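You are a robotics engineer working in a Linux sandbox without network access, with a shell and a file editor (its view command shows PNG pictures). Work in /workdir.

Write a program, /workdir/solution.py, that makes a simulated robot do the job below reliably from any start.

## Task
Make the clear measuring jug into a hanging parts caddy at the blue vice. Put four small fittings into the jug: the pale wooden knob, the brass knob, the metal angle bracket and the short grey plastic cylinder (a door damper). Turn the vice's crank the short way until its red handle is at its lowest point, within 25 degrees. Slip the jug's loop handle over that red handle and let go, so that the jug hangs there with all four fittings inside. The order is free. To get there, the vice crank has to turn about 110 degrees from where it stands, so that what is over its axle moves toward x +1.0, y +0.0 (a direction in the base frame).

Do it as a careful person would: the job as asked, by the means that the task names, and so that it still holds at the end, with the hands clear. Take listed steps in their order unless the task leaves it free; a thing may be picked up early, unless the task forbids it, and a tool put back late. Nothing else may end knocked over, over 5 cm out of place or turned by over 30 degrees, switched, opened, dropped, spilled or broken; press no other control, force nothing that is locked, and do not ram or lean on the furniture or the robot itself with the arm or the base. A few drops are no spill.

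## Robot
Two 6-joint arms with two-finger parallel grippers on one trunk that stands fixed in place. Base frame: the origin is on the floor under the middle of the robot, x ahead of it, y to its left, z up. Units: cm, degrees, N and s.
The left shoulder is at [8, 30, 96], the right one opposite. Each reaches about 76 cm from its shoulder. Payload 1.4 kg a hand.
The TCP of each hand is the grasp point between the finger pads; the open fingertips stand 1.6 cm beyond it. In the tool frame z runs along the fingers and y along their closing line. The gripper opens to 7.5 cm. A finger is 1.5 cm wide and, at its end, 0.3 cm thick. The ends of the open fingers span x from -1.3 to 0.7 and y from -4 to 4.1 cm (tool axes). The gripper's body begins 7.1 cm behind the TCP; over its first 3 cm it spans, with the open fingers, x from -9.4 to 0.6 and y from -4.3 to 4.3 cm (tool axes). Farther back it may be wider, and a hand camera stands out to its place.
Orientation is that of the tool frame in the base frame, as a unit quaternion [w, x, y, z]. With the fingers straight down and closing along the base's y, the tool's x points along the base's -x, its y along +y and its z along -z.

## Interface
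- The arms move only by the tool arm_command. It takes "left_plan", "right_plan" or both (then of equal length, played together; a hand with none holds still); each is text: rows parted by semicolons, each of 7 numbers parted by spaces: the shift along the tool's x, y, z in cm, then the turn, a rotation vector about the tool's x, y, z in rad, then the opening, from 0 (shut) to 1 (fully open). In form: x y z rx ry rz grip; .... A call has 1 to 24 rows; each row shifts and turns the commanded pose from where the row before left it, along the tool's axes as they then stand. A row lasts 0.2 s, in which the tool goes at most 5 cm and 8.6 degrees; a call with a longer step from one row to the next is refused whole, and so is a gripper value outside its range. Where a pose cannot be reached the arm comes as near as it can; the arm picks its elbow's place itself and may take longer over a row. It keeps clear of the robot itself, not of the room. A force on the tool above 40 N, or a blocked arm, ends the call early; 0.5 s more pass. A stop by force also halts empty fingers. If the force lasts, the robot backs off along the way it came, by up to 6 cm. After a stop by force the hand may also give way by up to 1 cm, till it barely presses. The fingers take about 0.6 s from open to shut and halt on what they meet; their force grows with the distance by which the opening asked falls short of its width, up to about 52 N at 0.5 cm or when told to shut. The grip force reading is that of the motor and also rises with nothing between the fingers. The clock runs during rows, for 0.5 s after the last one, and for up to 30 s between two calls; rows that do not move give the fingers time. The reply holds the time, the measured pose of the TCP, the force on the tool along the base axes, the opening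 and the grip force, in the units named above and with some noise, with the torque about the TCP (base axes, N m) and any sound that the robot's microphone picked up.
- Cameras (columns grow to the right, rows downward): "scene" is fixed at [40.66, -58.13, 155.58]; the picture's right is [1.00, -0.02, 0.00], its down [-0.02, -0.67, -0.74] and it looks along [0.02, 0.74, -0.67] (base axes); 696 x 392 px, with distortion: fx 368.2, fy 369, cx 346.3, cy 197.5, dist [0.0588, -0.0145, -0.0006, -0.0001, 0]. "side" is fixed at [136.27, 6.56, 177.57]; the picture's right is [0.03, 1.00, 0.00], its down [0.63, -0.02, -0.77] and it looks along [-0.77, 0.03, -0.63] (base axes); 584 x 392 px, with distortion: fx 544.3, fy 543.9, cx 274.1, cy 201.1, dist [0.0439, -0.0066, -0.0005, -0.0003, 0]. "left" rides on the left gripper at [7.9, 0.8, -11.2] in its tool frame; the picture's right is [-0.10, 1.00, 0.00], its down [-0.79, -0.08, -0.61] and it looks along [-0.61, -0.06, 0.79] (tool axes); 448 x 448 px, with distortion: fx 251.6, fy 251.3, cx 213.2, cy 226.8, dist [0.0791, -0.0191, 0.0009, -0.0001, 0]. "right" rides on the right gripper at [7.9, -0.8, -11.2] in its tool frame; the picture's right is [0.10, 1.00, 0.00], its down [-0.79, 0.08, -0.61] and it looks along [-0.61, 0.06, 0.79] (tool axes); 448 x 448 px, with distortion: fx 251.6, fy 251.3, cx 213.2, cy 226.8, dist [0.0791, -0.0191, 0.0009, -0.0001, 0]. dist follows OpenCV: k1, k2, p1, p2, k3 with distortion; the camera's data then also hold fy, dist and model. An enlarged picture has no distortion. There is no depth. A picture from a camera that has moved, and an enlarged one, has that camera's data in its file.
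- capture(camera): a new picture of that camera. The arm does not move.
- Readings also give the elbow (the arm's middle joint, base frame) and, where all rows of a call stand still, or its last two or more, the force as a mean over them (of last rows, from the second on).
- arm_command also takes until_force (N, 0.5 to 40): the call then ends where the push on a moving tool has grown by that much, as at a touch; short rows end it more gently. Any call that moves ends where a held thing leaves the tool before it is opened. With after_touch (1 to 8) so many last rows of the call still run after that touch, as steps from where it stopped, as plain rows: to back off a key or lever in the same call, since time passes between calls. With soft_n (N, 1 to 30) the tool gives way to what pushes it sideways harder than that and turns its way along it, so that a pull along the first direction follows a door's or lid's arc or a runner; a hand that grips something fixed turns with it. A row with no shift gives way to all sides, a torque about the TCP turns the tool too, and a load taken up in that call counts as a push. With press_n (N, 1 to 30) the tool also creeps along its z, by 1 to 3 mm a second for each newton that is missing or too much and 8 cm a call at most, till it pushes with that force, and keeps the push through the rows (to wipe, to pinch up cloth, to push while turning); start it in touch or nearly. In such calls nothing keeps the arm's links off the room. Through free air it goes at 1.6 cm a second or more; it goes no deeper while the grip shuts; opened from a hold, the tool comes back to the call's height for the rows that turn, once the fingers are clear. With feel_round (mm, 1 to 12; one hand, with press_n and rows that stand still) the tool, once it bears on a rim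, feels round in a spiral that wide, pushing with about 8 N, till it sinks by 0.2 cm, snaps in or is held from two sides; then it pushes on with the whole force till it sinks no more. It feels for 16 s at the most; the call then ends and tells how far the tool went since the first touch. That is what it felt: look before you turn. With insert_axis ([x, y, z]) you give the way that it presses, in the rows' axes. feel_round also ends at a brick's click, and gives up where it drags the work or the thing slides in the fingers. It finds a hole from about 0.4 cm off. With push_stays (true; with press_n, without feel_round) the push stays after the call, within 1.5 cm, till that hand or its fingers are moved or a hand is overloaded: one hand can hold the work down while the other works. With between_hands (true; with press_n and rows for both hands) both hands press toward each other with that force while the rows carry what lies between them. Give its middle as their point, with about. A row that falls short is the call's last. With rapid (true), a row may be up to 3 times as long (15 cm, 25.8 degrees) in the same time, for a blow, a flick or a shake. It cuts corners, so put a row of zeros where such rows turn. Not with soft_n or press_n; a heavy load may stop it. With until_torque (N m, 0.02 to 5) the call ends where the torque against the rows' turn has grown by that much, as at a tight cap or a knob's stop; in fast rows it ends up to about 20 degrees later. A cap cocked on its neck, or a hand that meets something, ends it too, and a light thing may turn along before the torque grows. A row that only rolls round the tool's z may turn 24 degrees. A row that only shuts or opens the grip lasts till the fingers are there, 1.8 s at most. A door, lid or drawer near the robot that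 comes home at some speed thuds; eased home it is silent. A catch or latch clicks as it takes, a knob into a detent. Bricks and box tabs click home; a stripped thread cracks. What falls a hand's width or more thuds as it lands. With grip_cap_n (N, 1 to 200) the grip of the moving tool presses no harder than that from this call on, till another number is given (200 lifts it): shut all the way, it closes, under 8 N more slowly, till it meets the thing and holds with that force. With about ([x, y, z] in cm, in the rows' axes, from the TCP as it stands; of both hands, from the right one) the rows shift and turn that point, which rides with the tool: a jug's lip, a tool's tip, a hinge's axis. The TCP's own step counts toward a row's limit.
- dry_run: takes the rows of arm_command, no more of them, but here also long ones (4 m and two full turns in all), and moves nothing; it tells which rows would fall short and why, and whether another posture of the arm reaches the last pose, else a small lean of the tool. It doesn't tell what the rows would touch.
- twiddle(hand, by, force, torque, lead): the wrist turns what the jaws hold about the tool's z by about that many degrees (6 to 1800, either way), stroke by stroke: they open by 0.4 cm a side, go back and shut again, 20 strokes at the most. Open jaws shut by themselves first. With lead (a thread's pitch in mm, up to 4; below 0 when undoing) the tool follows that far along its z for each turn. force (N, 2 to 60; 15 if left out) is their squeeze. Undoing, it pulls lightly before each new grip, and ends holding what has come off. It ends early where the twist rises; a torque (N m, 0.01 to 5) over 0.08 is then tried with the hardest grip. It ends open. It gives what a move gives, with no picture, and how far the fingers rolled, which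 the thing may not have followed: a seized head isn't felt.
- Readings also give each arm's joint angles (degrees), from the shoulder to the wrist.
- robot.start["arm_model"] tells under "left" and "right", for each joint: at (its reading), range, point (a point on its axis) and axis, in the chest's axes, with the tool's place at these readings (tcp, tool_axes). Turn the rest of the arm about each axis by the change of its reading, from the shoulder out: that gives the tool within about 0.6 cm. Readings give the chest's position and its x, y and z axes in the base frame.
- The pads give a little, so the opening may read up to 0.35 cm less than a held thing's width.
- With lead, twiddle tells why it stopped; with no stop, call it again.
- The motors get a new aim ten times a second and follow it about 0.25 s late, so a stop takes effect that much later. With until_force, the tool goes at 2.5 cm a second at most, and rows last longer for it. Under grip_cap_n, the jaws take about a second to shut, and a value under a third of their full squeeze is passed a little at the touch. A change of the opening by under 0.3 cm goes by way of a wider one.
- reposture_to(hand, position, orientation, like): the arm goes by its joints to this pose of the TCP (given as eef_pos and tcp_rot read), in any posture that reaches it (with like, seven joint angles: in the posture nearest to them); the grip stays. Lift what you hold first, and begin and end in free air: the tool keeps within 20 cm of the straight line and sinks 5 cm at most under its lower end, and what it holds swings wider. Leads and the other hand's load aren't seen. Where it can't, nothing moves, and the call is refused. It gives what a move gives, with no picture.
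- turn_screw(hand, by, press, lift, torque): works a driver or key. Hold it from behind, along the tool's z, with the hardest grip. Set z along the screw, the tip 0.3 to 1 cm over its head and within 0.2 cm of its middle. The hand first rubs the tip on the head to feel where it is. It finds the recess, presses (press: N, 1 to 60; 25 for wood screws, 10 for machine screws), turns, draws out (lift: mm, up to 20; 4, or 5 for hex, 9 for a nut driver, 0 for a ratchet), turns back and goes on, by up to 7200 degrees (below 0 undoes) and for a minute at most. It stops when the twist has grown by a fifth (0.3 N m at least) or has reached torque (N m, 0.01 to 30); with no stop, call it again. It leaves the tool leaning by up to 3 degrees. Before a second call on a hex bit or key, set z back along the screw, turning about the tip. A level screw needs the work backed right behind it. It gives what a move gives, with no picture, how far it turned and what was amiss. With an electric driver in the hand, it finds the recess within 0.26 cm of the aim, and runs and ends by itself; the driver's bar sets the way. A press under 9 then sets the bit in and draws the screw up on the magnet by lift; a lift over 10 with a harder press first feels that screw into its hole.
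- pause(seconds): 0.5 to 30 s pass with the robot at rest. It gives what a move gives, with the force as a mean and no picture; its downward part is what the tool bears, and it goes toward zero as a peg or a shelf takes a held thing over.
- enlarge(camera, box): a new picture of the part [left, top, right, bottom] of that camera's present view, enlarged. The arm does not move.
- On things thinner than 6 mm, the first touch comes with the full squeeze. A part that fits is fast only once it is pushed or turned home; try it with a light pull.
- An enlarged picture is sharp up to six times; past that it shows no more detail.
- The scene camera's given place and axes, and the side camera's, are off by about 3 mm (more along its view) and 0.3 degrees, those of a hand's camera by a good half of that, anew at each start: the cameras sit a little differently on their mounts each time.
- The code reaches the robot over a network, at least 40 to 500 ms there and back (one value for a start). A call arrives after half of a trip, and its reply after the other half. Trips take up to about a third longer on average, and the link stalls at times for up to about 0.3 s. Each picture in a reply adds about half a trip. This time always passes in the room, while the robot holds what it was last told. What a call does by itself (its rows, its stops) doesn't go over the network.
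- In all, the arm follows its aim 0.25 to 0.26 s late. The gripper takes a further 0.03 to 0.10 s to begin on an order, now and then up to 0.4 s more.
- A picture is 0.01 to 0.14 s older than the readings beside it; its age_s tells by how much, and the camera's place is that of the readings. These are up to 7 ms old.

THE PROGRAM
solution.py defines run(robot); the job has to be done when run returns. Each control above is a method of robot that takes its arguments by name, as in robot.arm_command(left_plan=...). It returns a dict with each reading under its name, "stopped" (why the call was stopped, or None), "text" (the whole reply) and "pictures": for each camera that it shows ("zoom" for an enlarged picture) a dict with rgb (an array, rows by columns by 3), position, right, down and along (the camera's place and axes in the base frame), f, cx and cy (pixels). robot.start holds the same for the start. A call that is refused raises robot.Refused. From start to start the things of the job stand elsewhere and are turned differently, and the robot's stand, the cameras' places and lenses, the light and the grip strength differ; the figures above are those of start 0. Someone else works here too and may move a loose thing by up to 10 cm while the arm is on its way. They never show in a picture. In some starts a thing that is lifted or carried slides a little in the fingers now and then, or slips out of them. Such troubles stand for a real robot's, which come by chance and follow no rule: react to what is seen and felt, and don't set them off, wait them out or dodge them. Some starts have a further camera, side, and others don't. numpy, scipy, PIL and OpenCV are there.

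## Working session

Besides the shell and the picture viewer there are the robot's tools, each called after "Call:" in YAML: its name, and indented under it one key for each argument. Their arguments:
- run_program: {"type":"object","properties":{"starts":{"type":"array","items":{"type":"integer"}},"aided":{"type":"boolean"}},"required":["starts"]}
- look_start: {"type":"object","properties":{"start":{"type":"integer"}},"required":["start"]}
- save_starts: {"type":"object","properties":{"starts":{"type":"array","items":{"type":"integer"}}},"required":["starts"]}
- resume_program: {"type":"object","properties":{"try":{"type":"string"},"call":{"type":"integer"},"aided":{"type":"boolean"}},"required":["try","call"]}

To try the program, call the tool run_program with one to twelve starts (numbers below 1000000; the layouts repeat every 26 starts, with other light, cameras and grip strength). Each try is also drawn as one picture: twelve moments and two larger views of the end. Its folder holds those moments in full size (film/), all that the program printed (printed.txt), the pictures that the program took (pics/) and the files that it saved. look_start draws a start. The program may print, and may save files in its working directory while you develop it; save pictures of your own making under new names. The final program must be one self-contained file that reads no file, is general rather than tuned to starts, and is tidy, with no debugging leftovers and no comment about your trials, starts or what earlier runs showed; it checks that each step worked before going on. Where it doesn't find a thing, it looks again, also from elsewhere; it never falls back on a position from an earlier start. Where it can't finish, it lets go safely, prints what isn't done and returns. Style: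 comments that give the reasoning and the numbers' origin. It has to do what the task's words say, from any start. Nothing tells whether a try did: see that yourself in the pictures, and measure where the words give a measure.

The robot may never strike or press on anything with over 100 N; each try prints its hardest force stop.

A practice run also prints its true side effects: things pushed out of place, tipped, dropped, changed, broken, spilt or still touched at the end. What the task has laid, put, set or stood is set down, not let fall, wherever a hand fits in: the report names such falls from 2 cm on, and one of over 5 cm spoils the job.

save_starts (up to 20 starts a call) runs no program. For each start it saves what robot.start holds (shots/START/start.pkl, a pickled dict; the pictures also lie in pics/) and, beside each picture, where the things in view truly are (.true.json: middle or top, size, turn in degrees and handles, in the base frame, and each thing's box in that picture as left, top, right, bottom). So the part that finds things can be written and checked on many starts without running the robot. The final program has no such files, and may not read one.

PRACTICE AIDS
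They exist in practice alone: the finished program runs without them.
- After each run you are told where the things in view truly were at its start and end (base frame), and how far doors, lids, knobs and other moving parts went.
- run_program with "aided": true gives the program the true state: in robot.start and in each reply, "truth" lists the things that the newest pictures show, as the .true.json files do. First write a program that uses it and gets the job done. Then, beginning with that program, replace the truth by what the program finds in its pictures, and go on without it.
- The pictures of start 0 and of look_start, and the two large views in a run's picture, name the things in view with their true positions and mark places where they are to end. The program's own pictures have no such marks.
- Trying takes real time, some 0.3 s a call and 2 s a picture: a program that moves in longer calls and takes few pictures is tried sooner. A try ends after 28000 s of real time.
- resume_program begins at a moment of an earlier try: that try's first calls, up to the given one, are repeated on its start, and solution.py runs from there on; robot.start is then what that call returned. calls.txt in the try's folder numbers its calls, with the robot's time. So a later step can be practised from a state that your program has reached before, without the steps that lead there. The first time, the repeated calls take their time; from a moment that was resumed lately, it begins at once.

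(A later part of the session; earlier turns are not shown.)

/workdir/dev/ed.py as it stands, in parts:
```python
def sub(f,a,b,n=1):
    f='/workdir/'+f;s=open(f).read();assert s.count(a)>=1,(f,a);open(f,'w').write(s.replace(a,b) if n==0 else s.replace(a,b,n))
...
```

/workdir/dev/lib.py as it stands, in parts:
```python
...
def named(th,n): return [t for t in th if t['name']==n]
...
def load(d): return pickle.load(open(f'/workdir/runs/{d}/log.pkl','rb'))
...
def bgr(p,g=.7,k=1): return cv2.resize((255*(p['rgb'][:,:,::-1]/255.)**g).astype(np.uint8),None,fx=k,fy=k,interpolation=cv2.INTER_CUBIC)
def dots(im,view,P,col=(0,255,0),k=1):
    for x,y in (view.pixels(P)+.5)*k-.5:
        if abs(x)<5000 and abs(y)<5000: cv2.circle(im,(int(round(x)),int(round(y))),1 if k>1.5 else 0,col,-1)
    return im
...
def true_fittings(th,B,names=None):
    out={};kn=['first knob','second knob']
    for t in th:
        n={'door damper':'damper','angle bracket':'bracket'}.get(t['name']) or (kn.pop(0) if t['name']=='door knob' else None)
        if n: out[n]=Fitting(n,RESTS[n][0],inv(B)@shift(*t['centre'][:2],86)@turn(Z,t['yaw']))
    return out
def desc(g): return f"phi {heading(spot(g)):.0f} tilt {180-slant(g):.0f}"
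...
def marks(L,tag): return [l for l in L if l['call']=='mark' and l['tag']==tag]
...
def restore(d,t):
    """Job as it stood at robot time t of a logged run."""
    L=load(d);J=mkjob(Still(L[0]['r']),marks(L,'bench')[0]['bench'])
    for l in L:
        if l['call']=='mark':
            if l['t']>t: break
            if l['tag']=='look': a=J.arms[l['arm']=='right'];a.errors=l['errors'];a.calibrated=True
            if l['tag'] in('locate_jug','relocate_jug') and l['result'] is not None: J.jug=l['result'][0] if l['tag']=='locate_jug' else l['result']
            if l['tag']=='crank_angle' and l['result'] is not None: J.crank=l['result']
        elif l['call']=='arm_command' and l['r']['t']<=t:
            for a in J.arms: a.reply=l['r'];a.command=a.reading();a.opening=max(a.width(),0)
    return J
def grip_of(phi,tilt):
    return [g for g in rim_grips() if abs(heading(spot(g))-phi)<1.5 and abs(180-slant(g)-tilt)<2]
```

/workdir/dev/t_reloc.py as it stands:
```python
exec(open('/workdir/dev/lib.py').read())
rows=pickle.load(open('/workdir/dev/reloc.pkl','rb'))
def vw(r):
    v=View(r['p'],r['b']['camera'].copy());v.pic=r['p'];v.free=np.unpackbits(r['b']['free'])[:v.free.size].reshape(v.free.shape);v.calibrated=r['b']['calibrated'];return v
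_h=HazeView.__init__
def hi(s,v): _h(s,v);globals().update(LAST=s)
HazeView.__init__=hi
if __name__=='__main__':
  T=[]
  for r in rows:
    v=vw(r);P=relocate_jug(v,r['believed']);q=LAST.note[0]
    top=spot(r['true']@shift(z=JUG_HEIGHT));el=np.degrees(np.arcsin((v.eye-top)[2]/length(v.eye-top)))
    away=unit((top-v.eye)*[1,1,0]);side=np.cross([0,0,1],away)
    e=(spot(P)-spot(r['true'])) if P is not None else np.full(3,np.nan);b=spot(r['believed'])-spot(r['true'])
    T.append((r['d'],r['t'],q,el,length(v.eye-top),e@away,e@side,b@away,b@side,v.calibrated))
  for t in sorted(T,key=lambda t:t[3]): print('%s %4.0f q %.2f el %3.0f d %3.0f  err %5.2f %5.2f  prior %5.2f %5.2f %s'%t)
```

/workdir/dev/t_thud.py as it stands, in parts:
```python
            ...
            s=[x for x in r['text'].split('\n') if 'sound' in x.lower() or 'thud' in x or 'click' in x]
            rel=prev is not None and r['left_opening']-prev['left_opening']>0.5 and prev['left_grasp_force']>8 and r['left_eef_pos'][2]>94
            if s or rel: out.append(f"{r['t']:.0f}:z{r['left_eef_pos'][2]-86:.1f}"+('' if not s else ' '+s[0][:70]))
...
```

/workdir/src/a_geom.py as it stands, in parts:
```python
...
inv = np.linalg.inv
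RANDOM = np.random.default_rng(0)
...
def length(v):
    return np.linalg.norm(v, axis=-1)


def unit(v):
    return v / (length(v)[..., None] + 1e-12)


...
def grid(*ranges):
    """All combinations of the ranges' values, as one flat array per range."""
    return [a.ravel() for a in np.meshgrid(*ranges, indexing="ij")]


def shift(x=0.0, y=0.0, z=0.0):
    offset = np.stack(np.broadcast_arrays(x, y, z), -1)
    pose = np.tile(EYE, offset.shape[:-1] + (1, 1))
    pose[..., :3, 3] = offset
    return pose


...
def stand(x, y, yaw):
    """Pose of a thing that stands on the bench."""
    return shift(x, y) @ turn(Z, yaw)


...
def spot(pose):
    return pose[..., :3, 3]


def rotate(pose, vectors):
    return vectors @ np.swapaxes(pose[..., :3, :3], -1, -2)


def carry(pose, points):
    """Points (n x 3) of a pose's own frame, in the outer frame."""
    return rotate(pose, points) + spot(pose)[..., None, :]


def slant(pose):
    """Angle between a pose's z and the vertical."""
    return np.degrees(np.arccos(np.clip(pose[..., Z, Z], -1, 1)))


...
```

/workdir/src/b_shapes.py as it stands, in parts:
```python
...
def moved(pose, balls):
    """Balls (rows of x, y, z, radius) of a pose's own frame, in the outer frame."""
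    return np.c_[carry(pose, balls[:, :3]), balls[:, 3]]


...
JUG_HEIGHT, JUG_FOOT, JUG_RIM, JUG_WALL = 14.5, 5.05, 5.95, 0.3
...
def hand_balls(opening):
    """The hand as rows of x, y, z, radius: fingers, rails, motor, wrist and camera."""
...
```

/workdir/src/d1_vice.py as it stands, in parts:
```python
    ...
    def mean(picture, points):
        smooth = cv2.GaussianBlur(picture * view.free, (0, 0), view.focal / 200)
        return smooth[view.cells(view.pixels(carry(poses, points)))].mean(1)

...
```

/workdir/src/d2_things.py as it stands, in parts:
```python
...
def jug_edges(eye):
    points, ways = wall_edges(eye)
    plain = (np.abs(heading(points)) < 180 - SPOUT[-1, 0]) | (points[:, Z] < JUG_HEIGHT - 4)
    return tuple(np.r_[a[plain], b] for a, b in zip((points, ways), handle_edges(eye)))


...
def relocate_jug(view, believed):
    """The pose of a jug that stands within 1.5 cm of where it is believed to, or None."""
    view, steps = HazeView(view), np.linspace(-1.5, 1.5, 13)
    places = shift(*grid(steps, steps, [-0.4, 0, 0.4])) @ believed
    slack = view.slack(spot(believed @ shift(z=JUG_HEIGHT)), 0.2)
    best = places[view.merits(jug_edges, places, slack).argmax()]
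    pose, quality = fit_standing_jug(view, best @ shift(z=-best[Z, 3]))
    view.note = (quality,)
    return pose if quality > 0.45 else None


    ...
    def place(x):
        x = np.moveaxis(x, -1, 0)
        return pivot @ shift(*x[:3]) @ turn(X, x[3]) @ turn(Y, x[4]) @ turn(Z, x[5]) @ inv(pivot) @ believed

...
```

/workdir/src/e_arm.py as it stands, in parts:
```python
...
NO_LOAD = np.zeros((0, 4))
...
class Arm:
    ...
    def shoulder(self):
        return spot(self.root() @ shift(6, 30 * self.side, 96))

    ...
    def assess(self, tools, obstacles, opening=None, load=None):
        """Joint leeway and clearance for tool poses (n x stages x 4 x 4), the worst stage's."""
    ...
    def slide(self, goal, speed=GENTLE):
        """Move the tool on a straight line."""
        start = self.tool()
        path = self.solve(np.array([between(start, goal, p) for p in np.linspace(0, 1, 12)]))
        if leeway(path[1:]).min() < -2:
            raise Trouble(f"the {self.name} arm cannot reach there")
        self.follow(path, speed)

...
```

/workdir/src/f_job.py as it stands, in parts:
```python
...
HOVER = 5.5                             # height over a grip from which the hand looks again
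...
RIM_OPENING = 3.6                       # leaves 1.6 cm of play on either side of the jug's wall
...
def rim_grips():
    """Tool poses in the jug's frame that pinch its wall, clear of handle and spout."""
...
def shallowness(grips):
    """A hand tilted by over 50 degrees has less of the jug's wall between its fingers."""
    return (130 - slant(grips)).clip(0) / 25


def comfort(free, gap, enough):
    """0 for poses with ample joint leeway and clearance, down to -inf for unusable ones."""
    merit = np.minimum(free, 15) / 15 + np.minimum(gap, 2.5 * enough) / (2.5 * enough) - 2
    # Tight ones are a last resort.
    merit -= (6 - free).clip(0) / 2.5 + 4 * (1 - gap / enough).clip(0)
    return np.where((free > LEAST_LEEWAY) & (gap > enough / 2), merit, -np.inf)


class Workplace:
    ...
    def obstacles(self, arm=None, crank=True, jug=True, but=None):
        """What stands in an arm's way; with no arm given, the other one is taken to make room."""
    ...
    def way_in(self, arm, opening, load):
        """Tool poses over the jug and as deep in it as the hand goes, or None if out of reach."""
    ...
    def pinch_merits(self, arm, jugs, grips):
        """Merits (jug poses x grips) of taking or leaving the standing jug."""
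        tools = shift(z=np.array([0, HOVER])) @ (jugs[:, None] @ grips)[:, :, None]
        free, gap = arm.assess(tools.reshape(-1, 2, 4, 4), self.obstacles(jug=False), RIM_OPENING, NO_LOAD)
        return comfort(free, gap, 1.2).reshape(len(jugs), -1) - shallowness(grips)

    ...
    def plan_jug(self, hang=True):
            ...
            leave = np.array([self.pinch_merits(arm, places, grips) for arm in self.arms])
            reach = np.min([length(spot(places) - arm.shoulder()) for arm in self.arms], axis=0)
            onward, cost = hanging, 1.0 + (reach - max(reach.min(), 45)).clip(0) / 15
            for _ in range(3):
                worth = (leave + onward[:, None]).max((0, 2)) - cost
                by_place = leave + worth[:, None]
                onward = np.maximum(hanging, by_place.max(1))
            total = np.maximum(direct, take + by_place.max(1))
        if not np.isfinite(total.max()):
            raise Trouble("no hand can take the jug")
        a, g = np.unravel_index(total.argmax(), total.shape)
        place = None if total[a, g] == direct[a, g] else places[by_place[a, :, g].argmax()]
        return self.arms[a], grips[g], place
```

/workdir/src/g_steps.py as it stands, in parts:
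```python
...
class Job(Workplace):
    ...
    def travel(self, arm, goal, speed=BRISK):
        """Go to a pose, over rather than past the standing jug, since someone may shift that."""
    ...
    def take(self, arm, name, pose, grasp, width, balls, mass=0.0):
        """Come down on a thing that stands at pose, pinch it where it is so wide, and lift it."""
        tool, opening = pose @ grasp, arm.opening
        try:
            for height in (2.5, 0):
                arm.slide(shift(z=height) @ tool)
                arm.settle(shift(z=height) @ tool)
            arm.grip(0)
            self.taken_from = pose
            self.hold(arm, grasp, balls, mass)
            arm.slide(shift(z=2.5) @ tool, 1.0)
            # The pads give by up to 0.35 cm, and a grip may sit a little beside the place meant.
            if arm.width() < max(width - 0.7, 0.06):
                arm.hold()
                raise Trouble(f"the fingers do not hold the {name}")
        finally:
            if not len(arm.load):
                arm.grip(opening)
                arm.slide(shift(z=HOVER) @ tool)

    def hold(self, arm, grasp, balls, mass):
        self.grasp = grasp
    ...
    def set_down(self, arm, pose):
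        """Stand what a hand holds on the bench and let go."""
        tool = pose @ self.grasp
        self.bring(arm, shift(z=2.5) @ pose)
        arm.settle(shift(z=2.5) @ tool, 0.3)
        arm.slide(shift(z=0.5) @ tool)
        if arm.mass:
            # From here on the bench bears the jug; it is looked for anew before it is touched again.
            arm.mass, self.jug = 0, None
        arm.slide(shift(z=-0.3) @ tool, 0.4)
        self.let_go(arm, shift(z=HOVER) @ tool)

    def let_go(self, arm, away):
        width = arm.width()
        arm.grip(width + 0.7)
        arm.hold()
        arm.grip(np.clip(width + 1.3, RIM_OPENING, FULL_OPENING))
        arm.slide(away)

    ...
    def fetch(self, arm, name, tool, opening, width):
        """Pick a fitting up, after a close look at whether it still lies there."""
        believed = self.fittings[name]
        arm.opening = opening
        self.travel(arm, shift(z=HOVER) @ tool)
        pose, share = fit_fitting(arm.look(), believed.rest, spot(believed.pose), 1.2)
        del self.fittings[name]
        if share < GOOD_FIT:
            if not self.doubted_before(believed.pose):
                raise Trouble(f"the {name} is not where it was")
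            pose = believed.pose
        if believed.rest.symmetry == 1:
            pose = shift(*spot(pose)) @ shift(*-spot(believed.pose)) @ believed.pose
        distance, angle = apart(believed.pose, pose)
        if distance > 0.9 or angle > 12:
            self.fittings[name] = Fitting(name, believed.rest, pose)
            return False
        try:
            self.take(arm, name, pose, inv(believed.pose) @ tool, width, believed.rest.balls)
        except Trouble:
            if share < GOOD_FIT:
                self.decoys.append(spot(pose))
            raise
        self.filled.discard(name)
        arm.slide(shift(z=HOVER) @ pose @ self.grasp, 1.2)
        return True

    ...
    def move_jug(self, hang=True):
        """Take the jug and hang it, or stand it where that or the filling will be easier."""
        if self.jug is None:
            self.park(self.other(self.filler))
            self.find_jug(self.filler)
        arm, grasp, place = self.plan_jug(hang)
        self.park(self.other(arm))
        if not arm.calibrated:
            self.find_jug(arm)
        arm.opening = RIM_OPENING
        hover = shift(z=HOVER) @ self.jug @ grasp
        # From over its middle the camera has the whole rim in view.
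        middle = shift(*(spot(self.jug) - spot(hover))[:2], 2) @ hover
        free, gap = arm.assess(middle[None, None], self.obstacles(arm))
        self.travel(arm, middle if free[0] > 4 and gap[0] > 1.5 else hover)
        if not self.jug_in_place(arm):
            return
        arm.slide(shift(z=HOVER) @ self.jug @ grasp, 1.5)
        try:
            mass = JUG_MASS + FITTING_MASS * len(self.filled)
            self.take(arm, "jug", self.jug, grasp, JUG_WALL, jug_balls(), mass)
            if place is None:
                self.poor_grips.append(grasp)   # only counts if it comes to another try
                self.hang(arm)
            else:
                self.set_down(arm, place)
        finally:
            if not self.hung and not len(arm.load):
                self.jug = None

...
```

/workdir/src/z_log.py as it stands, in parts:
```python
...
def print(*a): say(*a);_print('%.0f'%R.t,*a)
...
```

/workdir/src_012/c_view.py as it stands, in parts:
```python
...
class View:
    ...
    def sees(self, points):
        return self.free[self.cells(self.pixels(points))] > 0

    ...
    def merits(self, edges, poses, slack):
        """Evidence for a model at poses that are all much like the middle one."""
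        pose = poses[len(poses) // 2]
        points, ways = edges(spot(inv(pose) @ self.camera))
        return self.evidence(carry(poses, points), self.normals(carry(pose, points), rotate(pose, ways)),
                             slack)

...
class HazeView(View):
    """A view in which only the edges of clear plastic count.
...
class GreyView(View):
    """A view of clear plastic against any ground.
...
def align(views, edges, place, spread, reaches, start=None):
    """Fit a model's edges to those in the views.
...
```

```bash
cd /workdir && cat > /tmp/a.py <<'E'
__name__='x'
exec(open('/workdir/dev/t_reloc.py').read())
ims=[]
for r in rows:
    if r['d']=='015_start42' or (r['d']=='013_start16' and r['t']<100):
        v=vw(r);P=relocate_jug(v,r['believed']);im=bgr(v.pic,.6,1)
        print(im.shape)
        for Q,c in((P,(0,255,0)),(r['true'],(0,0,255))):
            pts=carry(Q,jug_edges(spot(inv(Q)@v.camera))[0]);dots(im,v,pts[v.sees(pts)],c,1)
        ims.append(im)
cv2.imwrite('/workdir/v/reloc16.png',np.vstack([np.hstack(ims[:3]),np.hstack(ims[3:6])]))
E
python3 /tmp/a.py; cat mont.py
```

```text
(448, 448, 3)
(448, 448, 3)
(448, 448, 3)
(448, 448, 3)
(448, 448, 3)
(448, 448, 3)
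import sys,cv2,numpy as np
def mont(files,out,cols=3,size=None,labels=None):
    ims=[cv2.imread(f) if isinstance(f,str) else f for f in files]
    if size: ims=[cv2.resize(i,(size,int(i.shape[0]*size/i.shape[1])),interpolation=cv2.INTER_AREA if size<i.shape[1] else cv2.INTER_CUBIC) for i in ims]
    w=max(i.shape[1] for i in ims);h=max(i.shape[0] for i in ims)
    rows=(len(ims)+cols-1)//cols
    M=np.zeros((rows*h,cols*w,3),np.uint8)
    for k,i in enumerate(ims):
        r,c=divmod(k,cols)
        M[r*h:r*h+i.shape[0],c*w:c*w+i.shape[1]]=i
        lab=labels[k] if labels else (files[k][-28:] if isinstance(files[k],str) else '')
        cv2.putText(M,str(lab),(c*w+4,r*h+14),cv2.FONT_HERSHEY_SIMPLEX,0.45,(0,255,255),1)
    cv2.imwrite(out,M)
if __name__=='__main__':
    mont(sys.argv[4:],sys.argv[1],int(sys.argv[2]),int(sys.argv[3]) or None)
```

View /workdir/v/reloc16.png

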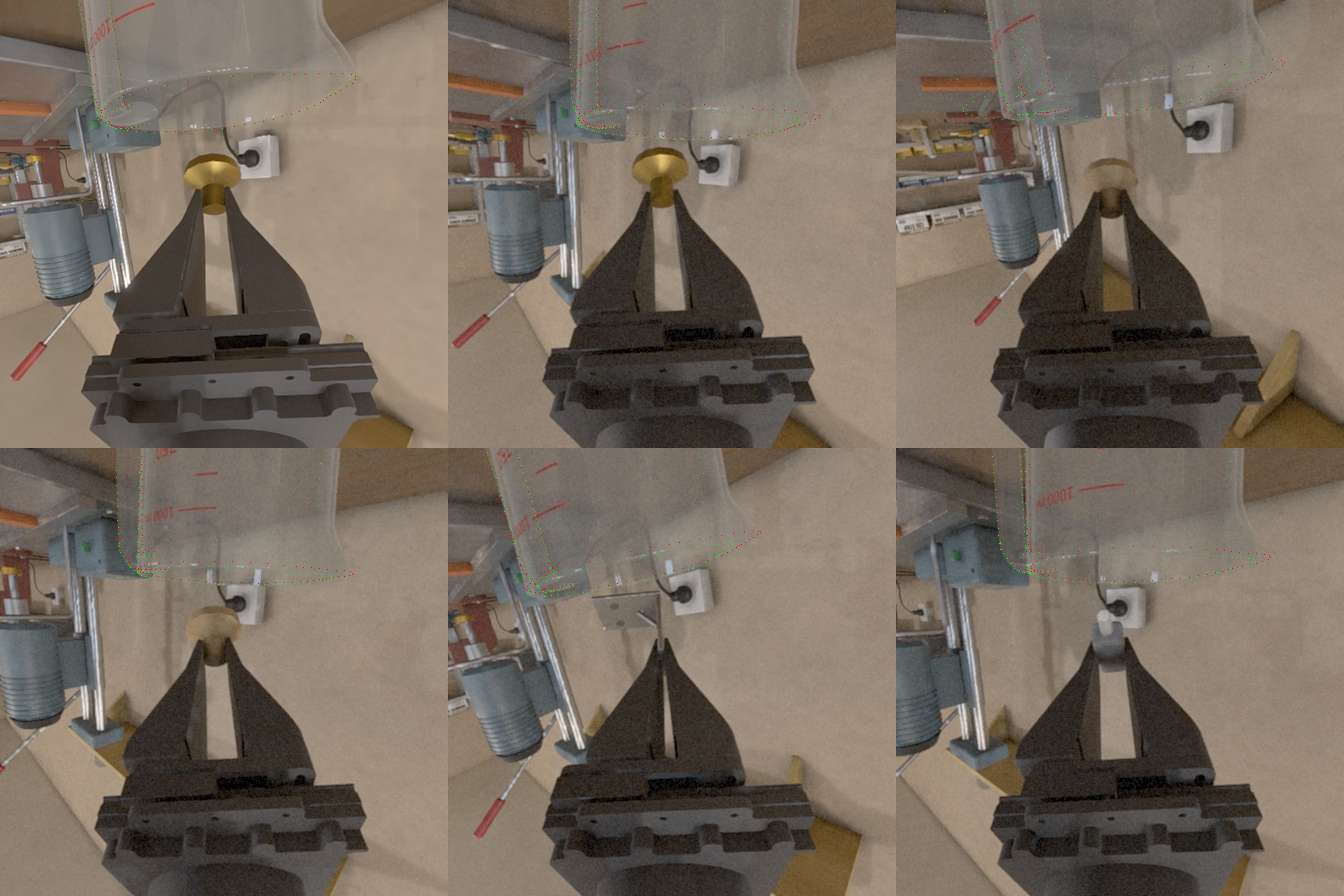

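```bash
cd /workdir && cat > /tmp/a.py <<'E'
exec(open('/workdir/dev/lib.py').read())
for d in sorted(os.listdir('runs')):
    if d[:3] not in('012','013','014','015'): continue
    L=load(d);last=None;out=[];B=marks(L,'bench')[0]['bench']
    tp=[float(l.split()[0]) for l in open(f'runs/{d}/trace.txt') if ' plan ' in l];tp=tp[0] if tp else 999
    pi=[(float(l.split()[0]),l.split()[-1]) for l in open(f'runs/{d}/trace.txt') if 'PUT IN' in l]
    for l in L:
        if l['call']!='mark' and l['r'].get('t',0)<tp:
            j=named(l['r'].get('truth') or [],'measuring jug')
            if j:
                c=np.array(j[0]['centre'])
                if last is not None and length(c-last)>0.15: out.append((round(l['r'].get('t',-1)),rotate(inv(B),(c-last)[None])[0].round(1),[n for t,n in pi if abs(t-l['r'].get('t',-1))<14]))
                last=c
    if out: print(d,out)
E
python3 /tmp/a.py
```

```text
012_start1 [(-1, array([ -0.3, -63.7, -15.8]), [])]
012_start13 [(-1, array([ 2.6, -8.6,  0. ]), []), (-1, array([ 0.2, -0.5,  0. ]), []), (-1, array([ 0.1, -0.3,  0. ]), []), (-1, array([ 0.1, -0.3,  0. ]), [])]
012_start14 [(87, array([ 0.3, -0.2,  0. ]), ['knob']), (-1, array([ -1.5, -52.3, -15.4]), []), (-1, array([0.1, 7.4, 0.6]), []), (-1, array([-0.2, -0. , -1.1]), [])]
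012_start16 [(110, array([0.3, 0.5, 0. ]), ['knob']), (-1, array([-0.5, -5.7,  0. ]), []), (-1, array([  2.6, -44.1, -14.1]), [])]
012_start2 [(-1, array([ -2. , -54.9, -15.2]), []), (-1, array([-0.5,  8.4,  0.9]), []), (-1, array([ 0.9, -0.8, -1.4]), [])]
012_start20 [(-1, array([ -3.3, -58.1, -16.1]), []), (-1, array([0.7, 7.7, 1.3]), []), (-1, array([ 0.1, -0.1, -1. ]), [])]
012_start21 [(-1, array([-9.8, -6.8,  0. ]), []), (-1, array([  7.7, -49. , -15.5]), [])]
012_start3 [(-1, array([-8.7,  4.2,  0. ]), []), (-1, array([  6.2, -52.2, -15.4]), []), (-1, array([0.1, 8.9, 0.5]), []), (-1, array([ 0.2, -1.1, -0.9]), [])]
012_start4 [(-1, array([  3.2, -56.1, -13.5]), []), (-1, array([-0.3,  8. , -0.6]), []), (-1, array([ 2.5,  0.2, -1.7]), [])]
012_start5 [(93, array([0.8, 0.4, 0. ]), ['knob']), (-1, array([ -7.6, -48.7, -14.8]), []), (-1, array([-0.2,  8. ,  0.7]), []), (-1, array([ 1.4, -0.2, -1.7]), [])]
012_start7 [(-1, array([-1.7, -1.1,  0. ]), []), (-1, array([  5. , -50.4, -15.1]), []), (-1, array([-0.3, -0.2,  0.9]), []), (-1, array([-0.2,  8. ,  0.2]), []), (-1, array([ 0.8,  0.4, -1.9]), [])]
013_start1 [(-1, array([  0.6, -64.2, -16.4]), []), (-1, array([-0.9,  0.8,  1.9]), []), (-1, array([0.1, 8.1, 0.2]), []), (-1, array([ 1. , -0.1, -1.6]), [])]
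013_start12 [(101, array([0.3, 0.1, 0. ]), ['knob']), (-1, array([-9.3, -5.2,  0. ]), []), (-1, array([  8.7, -44.9, -14.8]), []), (-1, array([-0.3,  8.5,  0.4]), []), (-1, array([ 0.8, -0.3, -1.4]), [])]
013_start13 [(99, array([-0. ,  0.7,  0. ]), ['knob']), (-1, array([ 0.4, -8.6,  0. ]), []), (-1, array([  6.8, -46.8, -13.8]), []), (-1, array([-1. ,  7.3, -0.5]), []), (-1, array([ 2.3,  0.1, -1.5]), [])]
013_start15 [(-1, array([  2.2, -60.2, -14.4]), []), (-1, array([ 0.9,  0.4, -0.7]), []), (-1, array([0.5, 7.1, 0.8]), []), (-1, array([ 1.8,  0.2, -1.5]), [])]
013_start16 [(99, array([0.6, 0.6, 0. ]), ['knob']), (-1, array([-3.6, -8.5,  0. ]), []), (-1, array([  6. , -42.4, -13.7]), []), (-1, array([-0.4,  6.8, -0.2]), []), (-1, array([ 2.8,  0.6, -1.9]), [])]
013_start18 [(-1, array([ -1.7, -12.1,   0. ]), []), (-1, array([  8.9, -50.4, -15.5]), []), (-1, array([0.3, 8.3, 1.2]), []), (-1, array([ 0.5, -0.8, -1.5]), [])]
013_start19 [(-1, array([ -5.2, -43.4, -15.6]), []), (-1, array([-0. ,  7.7,  1. ]), []), (-1, array([ 0.5, -0.4, -1.2]), [])]
013_start21 [(-1, array([-10.6, -10.6,   0. ]), []), (-1, array([  9.3, -44.2, -15.8]), []), (-1, array([0.3, 7.8, 1. ]), []), (-1, array([-0.1,  0.1, -0.9]), [])]
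013_start22 [(-1, array([-9. , -6.5,  0. ]), []), (-1, array([  8.7, -46.9, -15.2]), []), (-1, array([-0. ,  8.2,  0.9]), []), (-1, array([ 0.8,  0.1, -1.5]), [])]
013_start23 [(-1, array([-4.4, -6.1,  0. ]), []), (-1, array([  9.8, -49.7, -14.9]), []), (-1, array([-0.4,  8. ,  0.4]), []), (-1, array([ 0.6, -0.5, -1.3]), [])]
013_start24 [(-1, array([ -6.1, -50.1, -14.7]), []), (-1, array([-0.4,  8.2,  0.5]), []), (-1, array([ 1.1,  0.2, -1.6]), [])]
013_start8 [(-1, array([ -4. , -14.9,   0. ]), []), (-1, array([  5.5, -46.4, -13.7]), []), (-1, array([ 1.4,  8.3, -0.7]), []), (-1, array([ 1.6,  0.5, -1.4]), [])]
014_start26 [(-1, array([ -0.5, -56.6, -15.4]), []), (-1, array([0.4, 7.9, 0.9]), []), (-1, array([ 0.4,  0.2, -1.3]), [])]
014_start28 [(-1, array([  2.8, -11.2,   0. ]), []), (-1, array([ -2.9, -44.9, -14.5]), []), (-1, array([-0. ,  1. ,  0.4]), []), (-1, array([-0.6,  7.7, -0.2]), []), (-1, array([ 1. ,  0.2, -1.5]), [])]
014_start29 [(-1, array([-10. ,  -1.9,   0. ]), []), (-1, array([  8.6, -45.8, -15.7]), []), (-1, array([-0.5,  8.1,  1.5]), []), (-1, array([ 0.4, -0.3, -1.5]), [])]
014_start30 [(133, array([-0.1,  0.2,  0. ]), ['knob']), (-1, array([  3.9, -56.9, -14. ]), []), (-1, array([-0.3,  8.2, -0.4]), []), (-1, array([ 1.7,  0.4, -1.4]), [])]
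014_start31 [(135, array([ 0.3, -0.1,  0. ]), ['knob']), (-1, array([ -6.2, -48. , -14.8]), []), (-1, array([-0.2,  7.7,  0.6]), []), (-1, array([ 0.9, -0.3, -1.6]), [])]
014_start32 [(104, array([0.2, 0.2, 0. ]), ['knob']), (-1, array([-12.9,  -8.9,   0. ]), []), (-1, array([0.8, 0.9, 0. ]), []), (-1, array([  8. , -42.5, -14.4]), []), (-1, array([0.1, 7.6, 0.4]), []), (-1, array([ 0.6,  0.4, -1.8]), [])]
014_start33 [(-1, array([-5.9,  9.1,  0. ]), []), (-1, array([  8.8, -60.6, -15.2]), []), (-1, array([-0.2,  8.2,  0.6]), []), (-1, array([ 0.6, -0.6, -1.1]), [])]
014_start35 [(-1, array([-3.5, 11. ,  0. ]), []), (-1, array([-0.2,  0.1,  0. ]), []), (-1, array([  9.1, -70.9, -16.1]), []), (-1, array([-0.3,  8.2,  1.5]), []), (-1, array([ 0.7, -0.6, -1.2]), [])]
014_start36 [(-1, array([ -6.7, -10.3,   0. ]), []), (-1, array([  7.4, -44.5, -15.7]), []), (-1, array([0.1, 7.9, 1.2]), []), (-1, array([ 0.8, -0.1, -1.3]), [])]
014_start37 [(98, array([ 0.4, -0. ,  0. ]), ['knob']), (-1, array([-9.6,  4.5,  0. ]), []), (-1, array([  7.1, -57.2, -14.4]), []), (-1, array([ 1.2,  0.3, -0.7]), []), (-1, array([-0.4,  7.4,  1.2]), []), (-1, array([ 2.4, -0.3, -1.8]), [])]
014_start40 [(-1, array([ -0.7, -53. , -14.9]), []), (-1, array([-0.3,  7.7,  0.5]), []), (-1, array([ 0.6,  0.3, -1.4]), [])]
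014_start43 [(-1, array([ -6.2, -52.2, -15.2]), []), (-1, array([-0.6,  8.3,  0.8]), []), (-1, array([ 1.2,  0.1, -1.4]), [])]
015_start27 [(-1, array([  0.7, -64. , -15.4]), []), (-1, array([-0.8,  0.6,  0.7]), []), (-1, array([0.5, 7.7, 0.8]), []), (-1, array([ 1. ,  0.5, -2. ]), [])]
015_start34 [(-1, array([ -4. , -15.7,   0. ]), []), (-1, array([  5.6, -45.2, -13.8]), []), (-1, array([ 0.4,  7.9, -0.3]), []), (-1, array([ 2.1,  0.4, -1.7]), [])]
015_start38 [(110, array([0.3, 0.1, 0. ]), ['knob']), (-1, array([-9.3, -5.2,  0. ]), []), (-1, array([  8.8, -44.1, -16. ]), []), (-1, array([-0. ,  7.6,  1.8]), []), (-1, array([ 0.3, -0.2, -1.6]), [])]
015_start39 [(-1, array([-0.4, -9.7,  0. ]), []), (-1, array([  7.9, -45.6, -14.4]), []), (-1, array([-1.2,  7.9,  0.2]), []), (-1, array([ 1.8, -0. , -1.6]), [])]
015_start41 [(-1, array([  2.6, -60.4, -14.6]), []), (-1, array([ 1. ,  0.6, -0.7]), []), (-1, array([-0.4,  7.3,  1.5]), []), (-1, array([ 2.7, -0.3, -2. ]), [])]
015_start42 [(108, array([0.9, 0.5, 0. ]), ['knob'])]
015_start44 [(-1, array([ -1.1, -16.8,   0. ]), []), (-1, array([  9.5, -45.7, -15.4]), []), (-1, array([-0.4,  8.3,  1.1]), []), (-1, array([ 0.5, -0.2, -1.5]), [])]
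015_start45 [(101, array([ 0.2, -0.1,  0. ]), ['knob']), (-1, array([ -4.8, -43.7, -15.3]), []), (-1, array([-0.2,  8.2,  1. ]), []), (-1, array([ 0.8, -0. , -1.5]), [])]
015_start46 [(-1, array([ -2.4, -58.5, -15.2]), []), (-1, array([-0.2,  7.9,  0.8]), []), (-1, array([ 0.6, -0.2, -1.4]), [])]
015_start47 [(-1, array([-10.2,  -8.2,   0. ]), []), (-1, array([  9.2, -47.2, -14.6]), []), (-1, array([0.1, 8.1, 0.3]), []), (-1, array([ 0.5,  0.5, -1.4]), [])]
015_start48 [(-1, array([-9. , -8.2,  0. ]), []), (-1, array([  8.8, -44.4, -15.2]), []), (-1, array([-0.1,  7.7,  0.6]), []), (-1, array([ 0.4, -0.7, -1.2]), [])]
015_start49 [(106, array([0.2, 0. , 0. ]), ['knob']), (-1, array([-4.5, -6.2,  0. ]), []), (-1, array([  9.8, -49.7, -15.4]), []), (-1, array([-0.2,  7.9,  1.1]), []), (-1, array([ 0.7, -0.1, -1.5]), [])]
```

```bash
cd /workdir && cat > /tmp/a.py <<'E'
exec(open('/workdir/dev/lib.py').read())
for d,t0 in (('015_start42',108),('013_start16',99),('012_start5',93),('013_start13',99)):
    L=load(d);B=marks(L,'bench')[0]['bench'];print(d)
    for l in L:
        if l['call']=='arm_command' and abs(l['r']['t']-t0+1)<5:
            th=l['r'].get('truth') or [];j=named(th,'measuring jug')
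            print(round(l['r']['t'],1),'open',l['r']['left_opening'],np.array(l['r']['left_eef_pos']),j and j[0]['centre'],[(k['centre'],k.get('colour',k.get('color'))) for k in named(th,'door knob')],l['r'].get('sound'),l['r']['text'][-80:].replace('\n',' ') if 'thud' in l['r']['text'] else '')
E
python3 /tmp/a.py
```

```text
015_start42
102.3 open 1.25 [ 73.78  25.73 103.91] [75.3, 25.5, 93.2] [([51.4, 9.3, 87.3], None), ([75.5, 25.5, 101.7], None)] None 
103.5 open 1.25 [ 73.8   25.72 104.3 ] [75.3, 25.5, 93.2] [([51.4, 9.3, 87.3], None), ([75.5, 25.4, 102.3], None)] None 
105.6 open 1.25 [ 74.74  25.45 101.01] [75.3, 25.5, 93.2] [([51.4, 9.3, 87.3], None), ([76.4, 25.4, 98.9], None)] None 
108.0 open 2.25 [ 74.6   25.55 100.77] [76.3, 25.2, 93.2] [([51.4, 9.3, 87.3], None), ([73.5, 26.1, 87.7], None)] None .99] chest axes: [[1.0, 0.0, 0.0], [0.0, 1.0, 0.0], [0.0, 0.0, 1.0]] heard: thud
110.4 open 2.25 [ 72.2   25.9  106.75] [76.3, 25.2, 93.2] [([51.4, 9.3, 87.3], None), ([73.5, 26.1, 87.7], None)] None 
013_start16
93.6 open 1.26 [ 73.24  26.72 102.71] [75.3, 25.5, 93.2] [([51.4, 9.3, 87.3], None), ([75.2, 26.6, 101.0], None)] None 
95.0 open 1.26 [ 73.19  26.68 103.97] [75.3, 25.5, 93.2] [([51.4, 9.3, 87.3], None), ([75.1, 26.6, 102.4], None)] None 
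96.1 open 1.26 [ 73.26  26.75 103.11] [75.3, 25.5, 93.2] [([51.4, 9.3, 87.3], None), ([75.2, 26.8, 101.6], None)] None 
98.0 open 1.26 [ 73.96  26.71 100.07] [75.3, 25.5, 93.2] [([51.4, 9.3, 87.3], None), ([75.9, 26.5, 98.5], None)] None 
99.4 open 2.27 [ 74.18  26.72 100.24] [76.2, 25.5, 93.2] [([51.4, 9.3, 87.3], None), ([73.0, 26.1, 87.6], None)] None 6.0] chest axes: [[1.0, 0.0, 0.0], [0.0, 1.0, 0.0], [0.0, 0.0, 1.0]] heard: thud
101.9 open 2.27 [ 71.84  26.69 106.57] [76.2, 25.5, 93.2] [([51.4, 9.3, 87.3], None), ([73.0, 26.1, 87.6], None)] None 
012_start5
87.9 open 1.3 [ 64.18  33.6  101.83] [65.3, 33.5, 93.2] [([49.6, 6.0, 87.3], None), ([65.2, 34.2, 101.0], None)] None 
89.2 open 1.3 [ 64.37  33.33 101.62] [65.3, 33.5, 93.2] [([49.6, 6.0, 87.3], None), ([65.3, 34.1, 100.8], None)] None 
91.1 open 1.3 [64.53 33.66 98.78] [65.3, 33.5, 93.2] [([49.6, 6.0, 87.3], None), ([65.5, 34.2, 98.0], None)] None 
92.7 open 2.3 [64.53 33.66 98.77] [66.1, 33.9, 93.2] [([49.6, 6.0, 87.3], None), ([64.8, 33.8, 87.7], None)] None 
95.0 open 2.3 [ 63.99  33.22 105.37] [66.1, 33.9, 93.2] [([49.6, 6.0, 87.3], None), ([64.8, 33.8, 87.7], None)] None 
013_start13
93.5 open 1.26 [ 35.87  77.61 100.89] [36.9, 80.2, 93.2] [([36.2, 45.9, 87.3], None), ([36.2, 79.0, 99.4], None)] None 
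95.1 open 1.26 [ 35.7   77.87 102.1 ] [36.9, 80.2, 93.2] [([36.2, 45.9, 87.3], None), ([36.0, 79.3, 100.6], None)] None 
97.5 open 1.26 [36.23 78.92 98.72] [36.9, 80.2, 93.2] [([36.2, 45.9, 87.3], None), ([36.6, 80.3, 97.2], None)] None 
98.7 open 2.27 [36.23 78.92 98.7 ] [36.9, 80.9, 93.2] [([36.2, 45.9, 87.3], None), ([38.9, 77.1, 88.4], None)] None 6.0] chest axes: [[1.0, 0.0, 0.0], [0.0, 1.0, 0.0], [0.0, 0.0, 1.0]] heard: thud
101.3 open 2.27 [ 35.22  76.03 105.91] [36.9, 80.9, 93.2] [([36.2, 45.9, 87.3], None), ([38.9, 77.1, 88.4], None)] None 
```

```bash
cd /workdir && cat > /tmp/a.py <<'E'
__name__='x'
exec(open('/workdir/dev/t_reloc.py').read())
def reloc(views,believed,w,sz=0.3):
    steps=np.linspace(-1.5,1.5,13);off=np.stack(grid(steps,steps,[-0.4,0,0.4]),1)
    places=shift(*off.T)@believed;view=views[0]
    slack=view.slack(spot(believed@shift(z=JUG_HEIGHT)),0.2)
    merit=sum(v.merits(jug_edges,places,slack) for v in views)/len(views)-w*(off**2).sum(1)
    best=places[merit.argmax()];place=best@shift(z=-best[Z,3])
    def pose(x): return place@stand(*x[:3])@shift(z=x[3])
    reaches=view.reaches(spot(place@shift(z=JUG_HEIGHT)),0.7,0.5,0.3,0.25)
    x,_,q=align(views,jug_edges,pose,np.diag([0.6,0.6,4,sz])**2,reaches)
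    return place@stand(*x[:3]),q,x[3]
part=int(sys.argv[1]);T=[]
for r in rows[part::2]:
    v=vw(r);H,G=HazeView(v),GreyView(v)
    top=spot(r['true']@shift(z=JUG_HEIGHT));el=np.degrees(np.arcsin((v.eye-top)[2]/length(v.eye-top)))
    away=unit((top-v.eye)*[1,1,0]);side=np.cross([0,0,1],away);o=[]
    for views,w in (([H],0),([H],3),([G],0),([G],3),([H,G],3)):
        P,q,z=reloc(views,r['believed'],w);e=spot(P)-spot(r['true'])
        # the same with the jug believed 4 cm elsewhere
        a=RANDOM.uniform(0,6.3);q2=reloc(views,shift(4*np.cos(a),4*np.sin(a))@r['believed'],w)[1]
        o.append((q,e@away,e@side,z,q2))
    T.append((r['d'],r['t'],el,np.array(o)))
pickle.dump(T,open(f'/tmp/T{part}.pkl','wb'))
E
export OMP_NUM_THREADS=1 OPENBLAS_NUM_THREADS=1; (python3 /tmp/a.py 0 & python3 /tmp/a.py 1; wait); cat > /tmp/b.py <<'E'
import pickle,numpy as np
np.set_printoptions(precision=2,suppress=True,linewidth=170)
T=sorted(pickle.load(open('/tmp/T0.pkl','rb'))+pickle.load(open('/tmp/T1.pkl','rb')),key=lambda t:t[2])
for t in T[:17]+[t for t in T[17:] if t[3][0,0]<0.5]: print(t[0],round(t[1]),round(t[2]),' | '.join('%.2f %5.2f %5.2f'%tuple(o[:3]) for o in t[3]))
A=np.array([t[3] for t in T]);e=np.hypot(A[...,1],A[...,2])
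print('err mean',e.mean(0),'p95',np.percentile(e,95,axis=0),'max',e.max(0))
print('q',np.percentile(A[...,0],[0,2,10,50],axis=0));print('q wrong',np.percentile(A[...,4],[50,90,98,100],axis=0))
E
python3 /tmp/b.py
```

```text
015_start42 149 5 0.53  1.48 -0.57 | 0.61  0.33 -0.16 | 0.67 -0.15 -0.00 | 0.67 -0.15 -0.00 | 0.64 -0.14 -0.00
012_start16 97 6 0.69 -0.21 -0.41 | 0.69 -0.21 -0.41 | 0.57 -0.25 -0.38 | 0.56 -0.24 -0.39 | 0.61 -0.19 -0.42
015_start42 198 7 0.53  1.46 -0.61 | 0.61 -0.07 -0.02 | 0.64 -0.10 -0.02 | 0.64 -0.10 -0.02 | 0.61 -0.08 -0.02
015_start42 136 7 0.48 -0.74 -1.43 | 0.69  0.46 -0.36 | 0.36 -0.92 -1.01 | 0.50 -0.79 -1.28 | 0.49 -0.73 -1.43
013_start16 218 8 0.72 -0.21 -0.32 | 0.72 -0.21 -0.32 | 0.54 -1.54 -1.01 | 0.56 -0.18 -0.33 | 0.64 -0.20 -0.32
015_start42 93 8 0.68  0.81 -0.48 | 0.70  0.27 -0.26 | 0.48  1.22 -0.65 | 0.60 -0.13 -0.11 | 0.62  0.23 -0.25
012_start16 254 8 0.76 -0.42  0.03 | 0.76 -0.42  0.03 | 0.44 -1.75 -0.11 | 0.39 -0.68 -0.70 | 0.58 -0.46  0.04
013_start16 258 8 0.80 -0.26  0.13 | 0.80 -0.26  0.13 | 0.46 -0.35 -1.04 | 0.46 -0.35 -1.04 | 0.63 -0.25  0.12
015_start42 248 8 0.61  0.58 -0.46 | 0.64  0.21 -0.31 | 0.72  0.47 -0.41 | 0.73  0.21 -0.30 | 0.69  0.19 -0.30
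013_start16 174 9 0.74 -0.22  0.03 | 0.74 -0.22  0.03 | 0.61 -0.26  0.05 | 0.61 -0.26  0.05 | 0.67 -0.26  0.05
012_start16 212 10 0.74 -0.42 -0.22 | 0.74 -0.42 -0.22 | 0.68 -0.31 -0.25 | 0.68 -0.31 -0.25 | 0.70 -0.33 -0.25
012_start16 142 11 0.74 -0.63 -0.25 | 0.74 -0.63 -0.25 | 0.57 -0.34 -0.33 | 0.57 -0.34 -0.33 | 0.63 -0.44 -0.29
013_start16 85 11 0.79 -0.16 -0.11 | 0.79 -0.16 -0.11 | 0.65 -0.12 -0.12 | 0.69 -0.17 -0.11 | 0.74 -0.16 -0.11
012_start16 177 11 0.64 -0.33 -0.24 | 0.64 -0.33 -0.24 | 0.67 -0.26 -0.26 | 0.67 -0.26 -0.26 | 0.66 -0.29 -0.26
013_start16 134 12 0.81 -0.19  0.00 | 0.80 -0.23  0.01 | 0.83 -0.19 -0.01 | 0.83 -0.21 -0.01 | 0.82 -0.21  0.00
012_start16 299 13 0.90 -0.13 -0.15 | 0.85 -0.34 -0.23 | 0.81 -0.09 -0.12 | 0.81 -0.09 -0.12 | 0.85 -0.12 -0.13
012_start21 231 17 0.81 -0.13  0.15 | 0.81 -0.13  0.15 | 0.84 -0.11  0.16 | 0.84 -0.11  0.16 | 0.82 -0.13  0.15
015_start48 345 19 0.44  1.15 -0.68 | 0.58  0.26 -0.23 | 0.67  0.30 -0.24 | 0.67  0.30 -0.24 | 0.64  0.28 -0.24
013_start22 295 20 0.40  1.35 -0.85 | 0.42  0.29 -0.25 | 0.40  1.42 -0.88 | 0.55  0.31 -0.24 | 0.47  0.30 -0.23
015_start48 360 20 0.42  1.61 -0.94 | 0.61  0.27 -0.23 | 0.68  0.28 -0.22 | 0.68  0.28 -0.22 | 0.65  0.28 -0.22
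013_start22 308 21 0.43  1.65 -0.97 | 0.52  0.27 -0.23 | 0.42  1.62 -0.94 | 0.62  0.28 -0.22 | 0.58  0.26 -0.22
013_start8 239 34 0.45  0.24 -0.01 | 0.45  0.24 -0.01 | 0.59  0.25  0.01 | 0.59  0.25  0.01 | 0.51  0.25  0.00
015_start34 268 35 0.43  0.22  0.07 | 0.43  0.22  0.07 | 0.66  0.17  0.05 | 0.66  0.17  0.05 | 0.54  0.19  0.05
015_start34 284 35 0.46  0.24  0.04 | 0.46  0.24  0.04 | 0.63  0.25  0.02 | 0.61  0.25  0.01 | 0.50  0.25  0.02
err mean [0.34 0.3  0.32 0.3  0.3 ] p95 [0.69 0.61 0.67 0.63 0.61] max [1.91 0.93 1.87 1.5  1.61]
q [[0.4  0.42 0.36 0.39 0.47]
 [0.45 0.52 0.49 0.54 0.52]
 [0.64 0.64 0.63 0.63 0.64]
 [0.79 0.79 0.78 0.78 0.78]]
q wrong [[0.29 0.26 0.34 0.31 0.27]
 [0.41 0.39 0.46 0.44 0.4 ]
 [0.52 0.49 0.53 0.52 0.53]
 [0.6  0.74 0.64 0.57 0.78]]
```

```bash
cd /workdir && cat dev/ed.py && cp -r src src_015 && cat > /tmp/e.py <<'E'
exec(open('/workdir/dev/ed.py').read())
sub('d2_things','''    places = shift(*grid(steps, steps, [-0.4, 0, 0.4])) @ believed
    slack = view.slack(spot(believed @ shift(z=JUG_HEIGHT)), 0.2)
    best = places[view.merits(jug_edges, places, slack).argmax()]
''','''    offsets = shift(*grid(steps, steps, [-0.4, 0, 0.4]))
    merit = view.merits(jug_edges, offsets @ believed, view.slack(spot(believed @ shift(z=JUG_HEIGHT)), 0.2))
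    # Before the pale wall the jug hardly shows, so it takes clear evidence to call it moved.
    best = offsets[(merit - 3 * length(spot(offsets)) ** 2).argmax()] @ believed
''')
sub('f_job','''def comfort(''','''def hover(tools):
    """Tool poses raised clear of what they pinch; a shallow grip needs less, and so reaches farther."""
    return shift(z=HOVER - 2.5 * shallowness(tools)) @ tools


def comfort(''')
sub('f_job','''        tools = shift(z=np.array([0, HOVER])) @ (jugs[:, None] @ grips)[:, :, None]
        free, gap = arm.assess(tools.reshape(-1, 2, 4, 4), self.obstacles(jug=False), RIM_OPENING, NO_LOAD)
''','''        tools = (jugs[:, None] @ grips).reshape(-1, 4, 4)
        stages = np.stack([tools, hover(tools)], 1)
        free, gap = arm.assess(stages, self.obstacles(jug=False), RIM_OPENING, NO_LOAD)
''')
sub('f_job','''        if not np.isfinite(total.max()):
''','''        if not np.isfinite(total.max()):
            self.jug = None             # to be looked at anew
''')
sub('g_steps','''                arm.slide(shift(z=HOVER) @ tool)

    def hold''','''                arm.slide(hover(tool))

    def hold''')
sub('g_steps','self.let_go(arm, shift(z=HOVER) @ tool)','self.let_go(arm, hover(tool))')
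sub('g_steps','self.travel(arm, shift(z=HOVER) @ tool)','self.travel(arm, hover(tool))')
sub('g_steps','arm.slide(shift(z=HOVER) @ pose @ self.grasp, 1.2)','arm.slide(hover(pose @ self.grasp), 1.2)')
sub('g_steps','''        hover = shift(z=HOVER) @ self.jug @ grasp
        # From over its middle the camera has the whole rim in view.
        middle = shift(*(spot(self.jug) - spot(hover))[:2], 2) @ hover
''','''        above = hover(self.jug @ grasp)
        # From over its middle the camera has the whole rim in view.
        middle = shift(*(spot(self.jug) - spot(above))[:2], 2) @ above
''')
sub('g_steps','gap[0] > 1.5 else hover)','gap[0] > 1.5 else above)')
sub('g_steps','arm.slide(shift(z=HOVER) @ self.jug @ grasp, 1.5)','arm.slide(hover(self.jug @ grasp), 1.5)')
E
python3 /tmp/e.py && grep -n "HOVER" src/*.py && cat > /tmp/a.py <<'E'
exec(open('/workdir/dev/lib.py').read())
J=restore('015_start42',60);J.crank=180;P=J.jug;a=J.arms[0];out=unit((spot(P)-a.shoulder())*[1,1,0])
g=rim_grips()
for tl in (50,60,70):
    G=grip_of(-50,tl) or [x for x in g if abs(180-slant(x)-tl)<2][:1]
    b=hand_balls(RIM_OPENING);print(tl,'lowest over rim at hover',(carry(hover(G[0]),b[:,:3])[:,2]-b[:,3]).min()-JUG_HEIGHT)
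for d in np.arange(0,5,.5):
    Q=shift(*(out*d))@P;m=J.pinch_merits(a,Q[None],g)[0];J.jug=Q
    print(round(length((spot(Q)-a.shoulder())[:2]),1),[(desc(g[i]),round(float(m[i]),2)) for i in np.argsort(-m)[:3] if m[i]>-99], J.way_in(a,2.3,np.array([[0,0,2.5,0.]])) is not None)
E
python3 /tmp/a.py
```

```text
def sub(f,a,b,n=1):
    f='/workdir/'+f;s=open(f).read();assert s.count(a)>=1,(f,a);open(f,'w').write(s.replace(a,b) if n==0 else s.replace(a,b,n))
def cut(f,a,b,new):
    f='/workdir/'+f;s=open(f).read();i=s.index(a);j=s.index(b,i) if b else len(s);open(f,'w').write(s[:i]+new+s[j:])Traceback (most recent call last):
  File "/tmp/e.py", line 2, in <module>
    sub('d2_things','''    places = shift(*grid(steps, steps, [-0.4, 0, 0.4])) @ believed
    ~~~^^^^^^^^^^^^^^^^^^^^^^^^^^^^^^^^^^^^^^^^^^^^^^^^^^^^^^^^^^^^^^^^^^^^^^^^^^^^^^^^^^
        slack = view.slack(spot(believed @ shift(z=JUG_HEIGHT)), 0.2)
        ^^^^^^^^^^^^^^^^^^^^^^^^^^^^^^^^^^^^^^^^^^^^^^^^^^^^^^^^^^^^^
    ...<4 lines>...
        best = offsets[(merit - 3 * length(spot(offsets)) ** 2).argmax()] @ believed
        ^^^^^^^^^^^^^^^^^^^^^^^^^^^^^^^^^^^^^^^^^^^^^^^^^^^^^^^^^^^^^^^^^^^^^^^^^^^^
    ''')
    ^^^^
  File "<string>", line 2, in sub
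FileNotFoundError: [Errno 2] No such file or directory: '/workdir/d2_things'
Traceback (most recent call last):
  File "/tmp/a.py", line 13, in <module>
    part=int(sys.argv[1]);T=[]
             ~~~~~~~~^^^
IndexError: list index out of range
```

```bash
cd /workdir && cat > dev/ed.py <<'E'
def path(f): return '/workdir/'+f if '/' in f else f'/workdir/src/{f}.py'
def sub(f,a,b,n=1):
    f=path(f);s=open(f).read();assert s.count(a)>=1,(f,a);open(f,'w').write(s.replace(a,b) if n==0 else s.replace(a,b,n))
def cut(f,a,b,new):
    f=path(f);s=open(f).read();i=s.index(a);j=s.index(b,i) if b else len(s);open(f,'w').write(s[:i]+new+s[j:])
E
python3 /tmp/e.py && grep -n "HOVER" src/*.py; cat > /tmp/a.py <<'E'
exec(open('/workdir/dev/lib.py').read())
J=restore('015_start42',60);J.crank=180;P=J.jug;a=J.arms[0];out=unit((spot(P)-a.shoulder())*[1,1,0])
g=rim_grips()
for tl in (50,60,70):
    G=grip_of(-50,tl) or [x for x in g if abs(180-slant(x)-tl)<2][:1]
    b=hand_balls(RIM_OPENING);print(tl,'lowest over rim at hover',(carry(hover(G[0]),b[:,:3])[:,2]-b[:,3]).min()-JUG_HEIGHT)
for d in np.arange(0,5,.5):
    Q=shift(*(out*d))@P;m=J.pinch_merits(a,Q[None],g)[0];J.jug=Q
    print(round(length((spot(Q)-a.shoulder())[:2]),1),[(desc(g[i]),round(float(m[i]),2)) for i in np.argsort(-m)[:3] if m[i]>-99], J.way_in(a,2.3,np.array([[0,0,2.5,0.]])) is not None)
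E
python3 /tmp/a.py
```

```text
src/f_job.py:4:HOVER = 5.5                             # height over a grip from which the hand looks again
src/f_job.py:33:    return shift(z=HOVER - 2.5 * shallowness(tools)) @ tools
src/f_job.py:107:            stages = shift(z=np.array([0, 3, HOVER])) @ tools[:, None]
src/f_job.py:128:            out *= ((JUG_HEIGHT + HOVER - z) / out[:, Z])[:, None]
src/f_job.py:153:        tools = np.concatenate([poses, poses[:, -1:] @ shift(z=HOVER)], 1) @ grips[:, None, None]
src/g_steps.py:328:        watcher, tools = self.other(arm), np.r_[poses, poses[-1:] @ shift(z=HOVER)] @ self.grasp
src/g_steps.py:437:        away = arm.tool() @ inv(self.grasp) @ shift(z=HOVER) @ self.grasp
50 lowest over rim at hover 2.0989915562040586
60 lowest over rim at hover -0.48753738765367416
70 lowest over rim at hover -3.369678564815036
68.5 [('phi 140 tilt 70', -0.8), ('phi -65 tilt 70', -0.8), ('phi -35 tilt 70', -0.8)] False
69.0 [('phi -35 tilt 70', -0.8), ('phi -50 tilt 70', -0.8), ('phi -65 tilt 70', -0.81)] False
69.5 [('phi -50 tilt 70', -0.8), ('phi -35 tilt 70', -1.07), ('phi -65 tilt 70', -1.2)] True
70.0 [('phi -50 tilt 70', -0.91), ('phi -35 tilt 70', -2.66)] False
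70.5 [('phi -50 tilt 70', -1.35)] False
71.0 [] False
71.5 [] False
72.0 [] False
72.5 [] False
73.0 [] False
```

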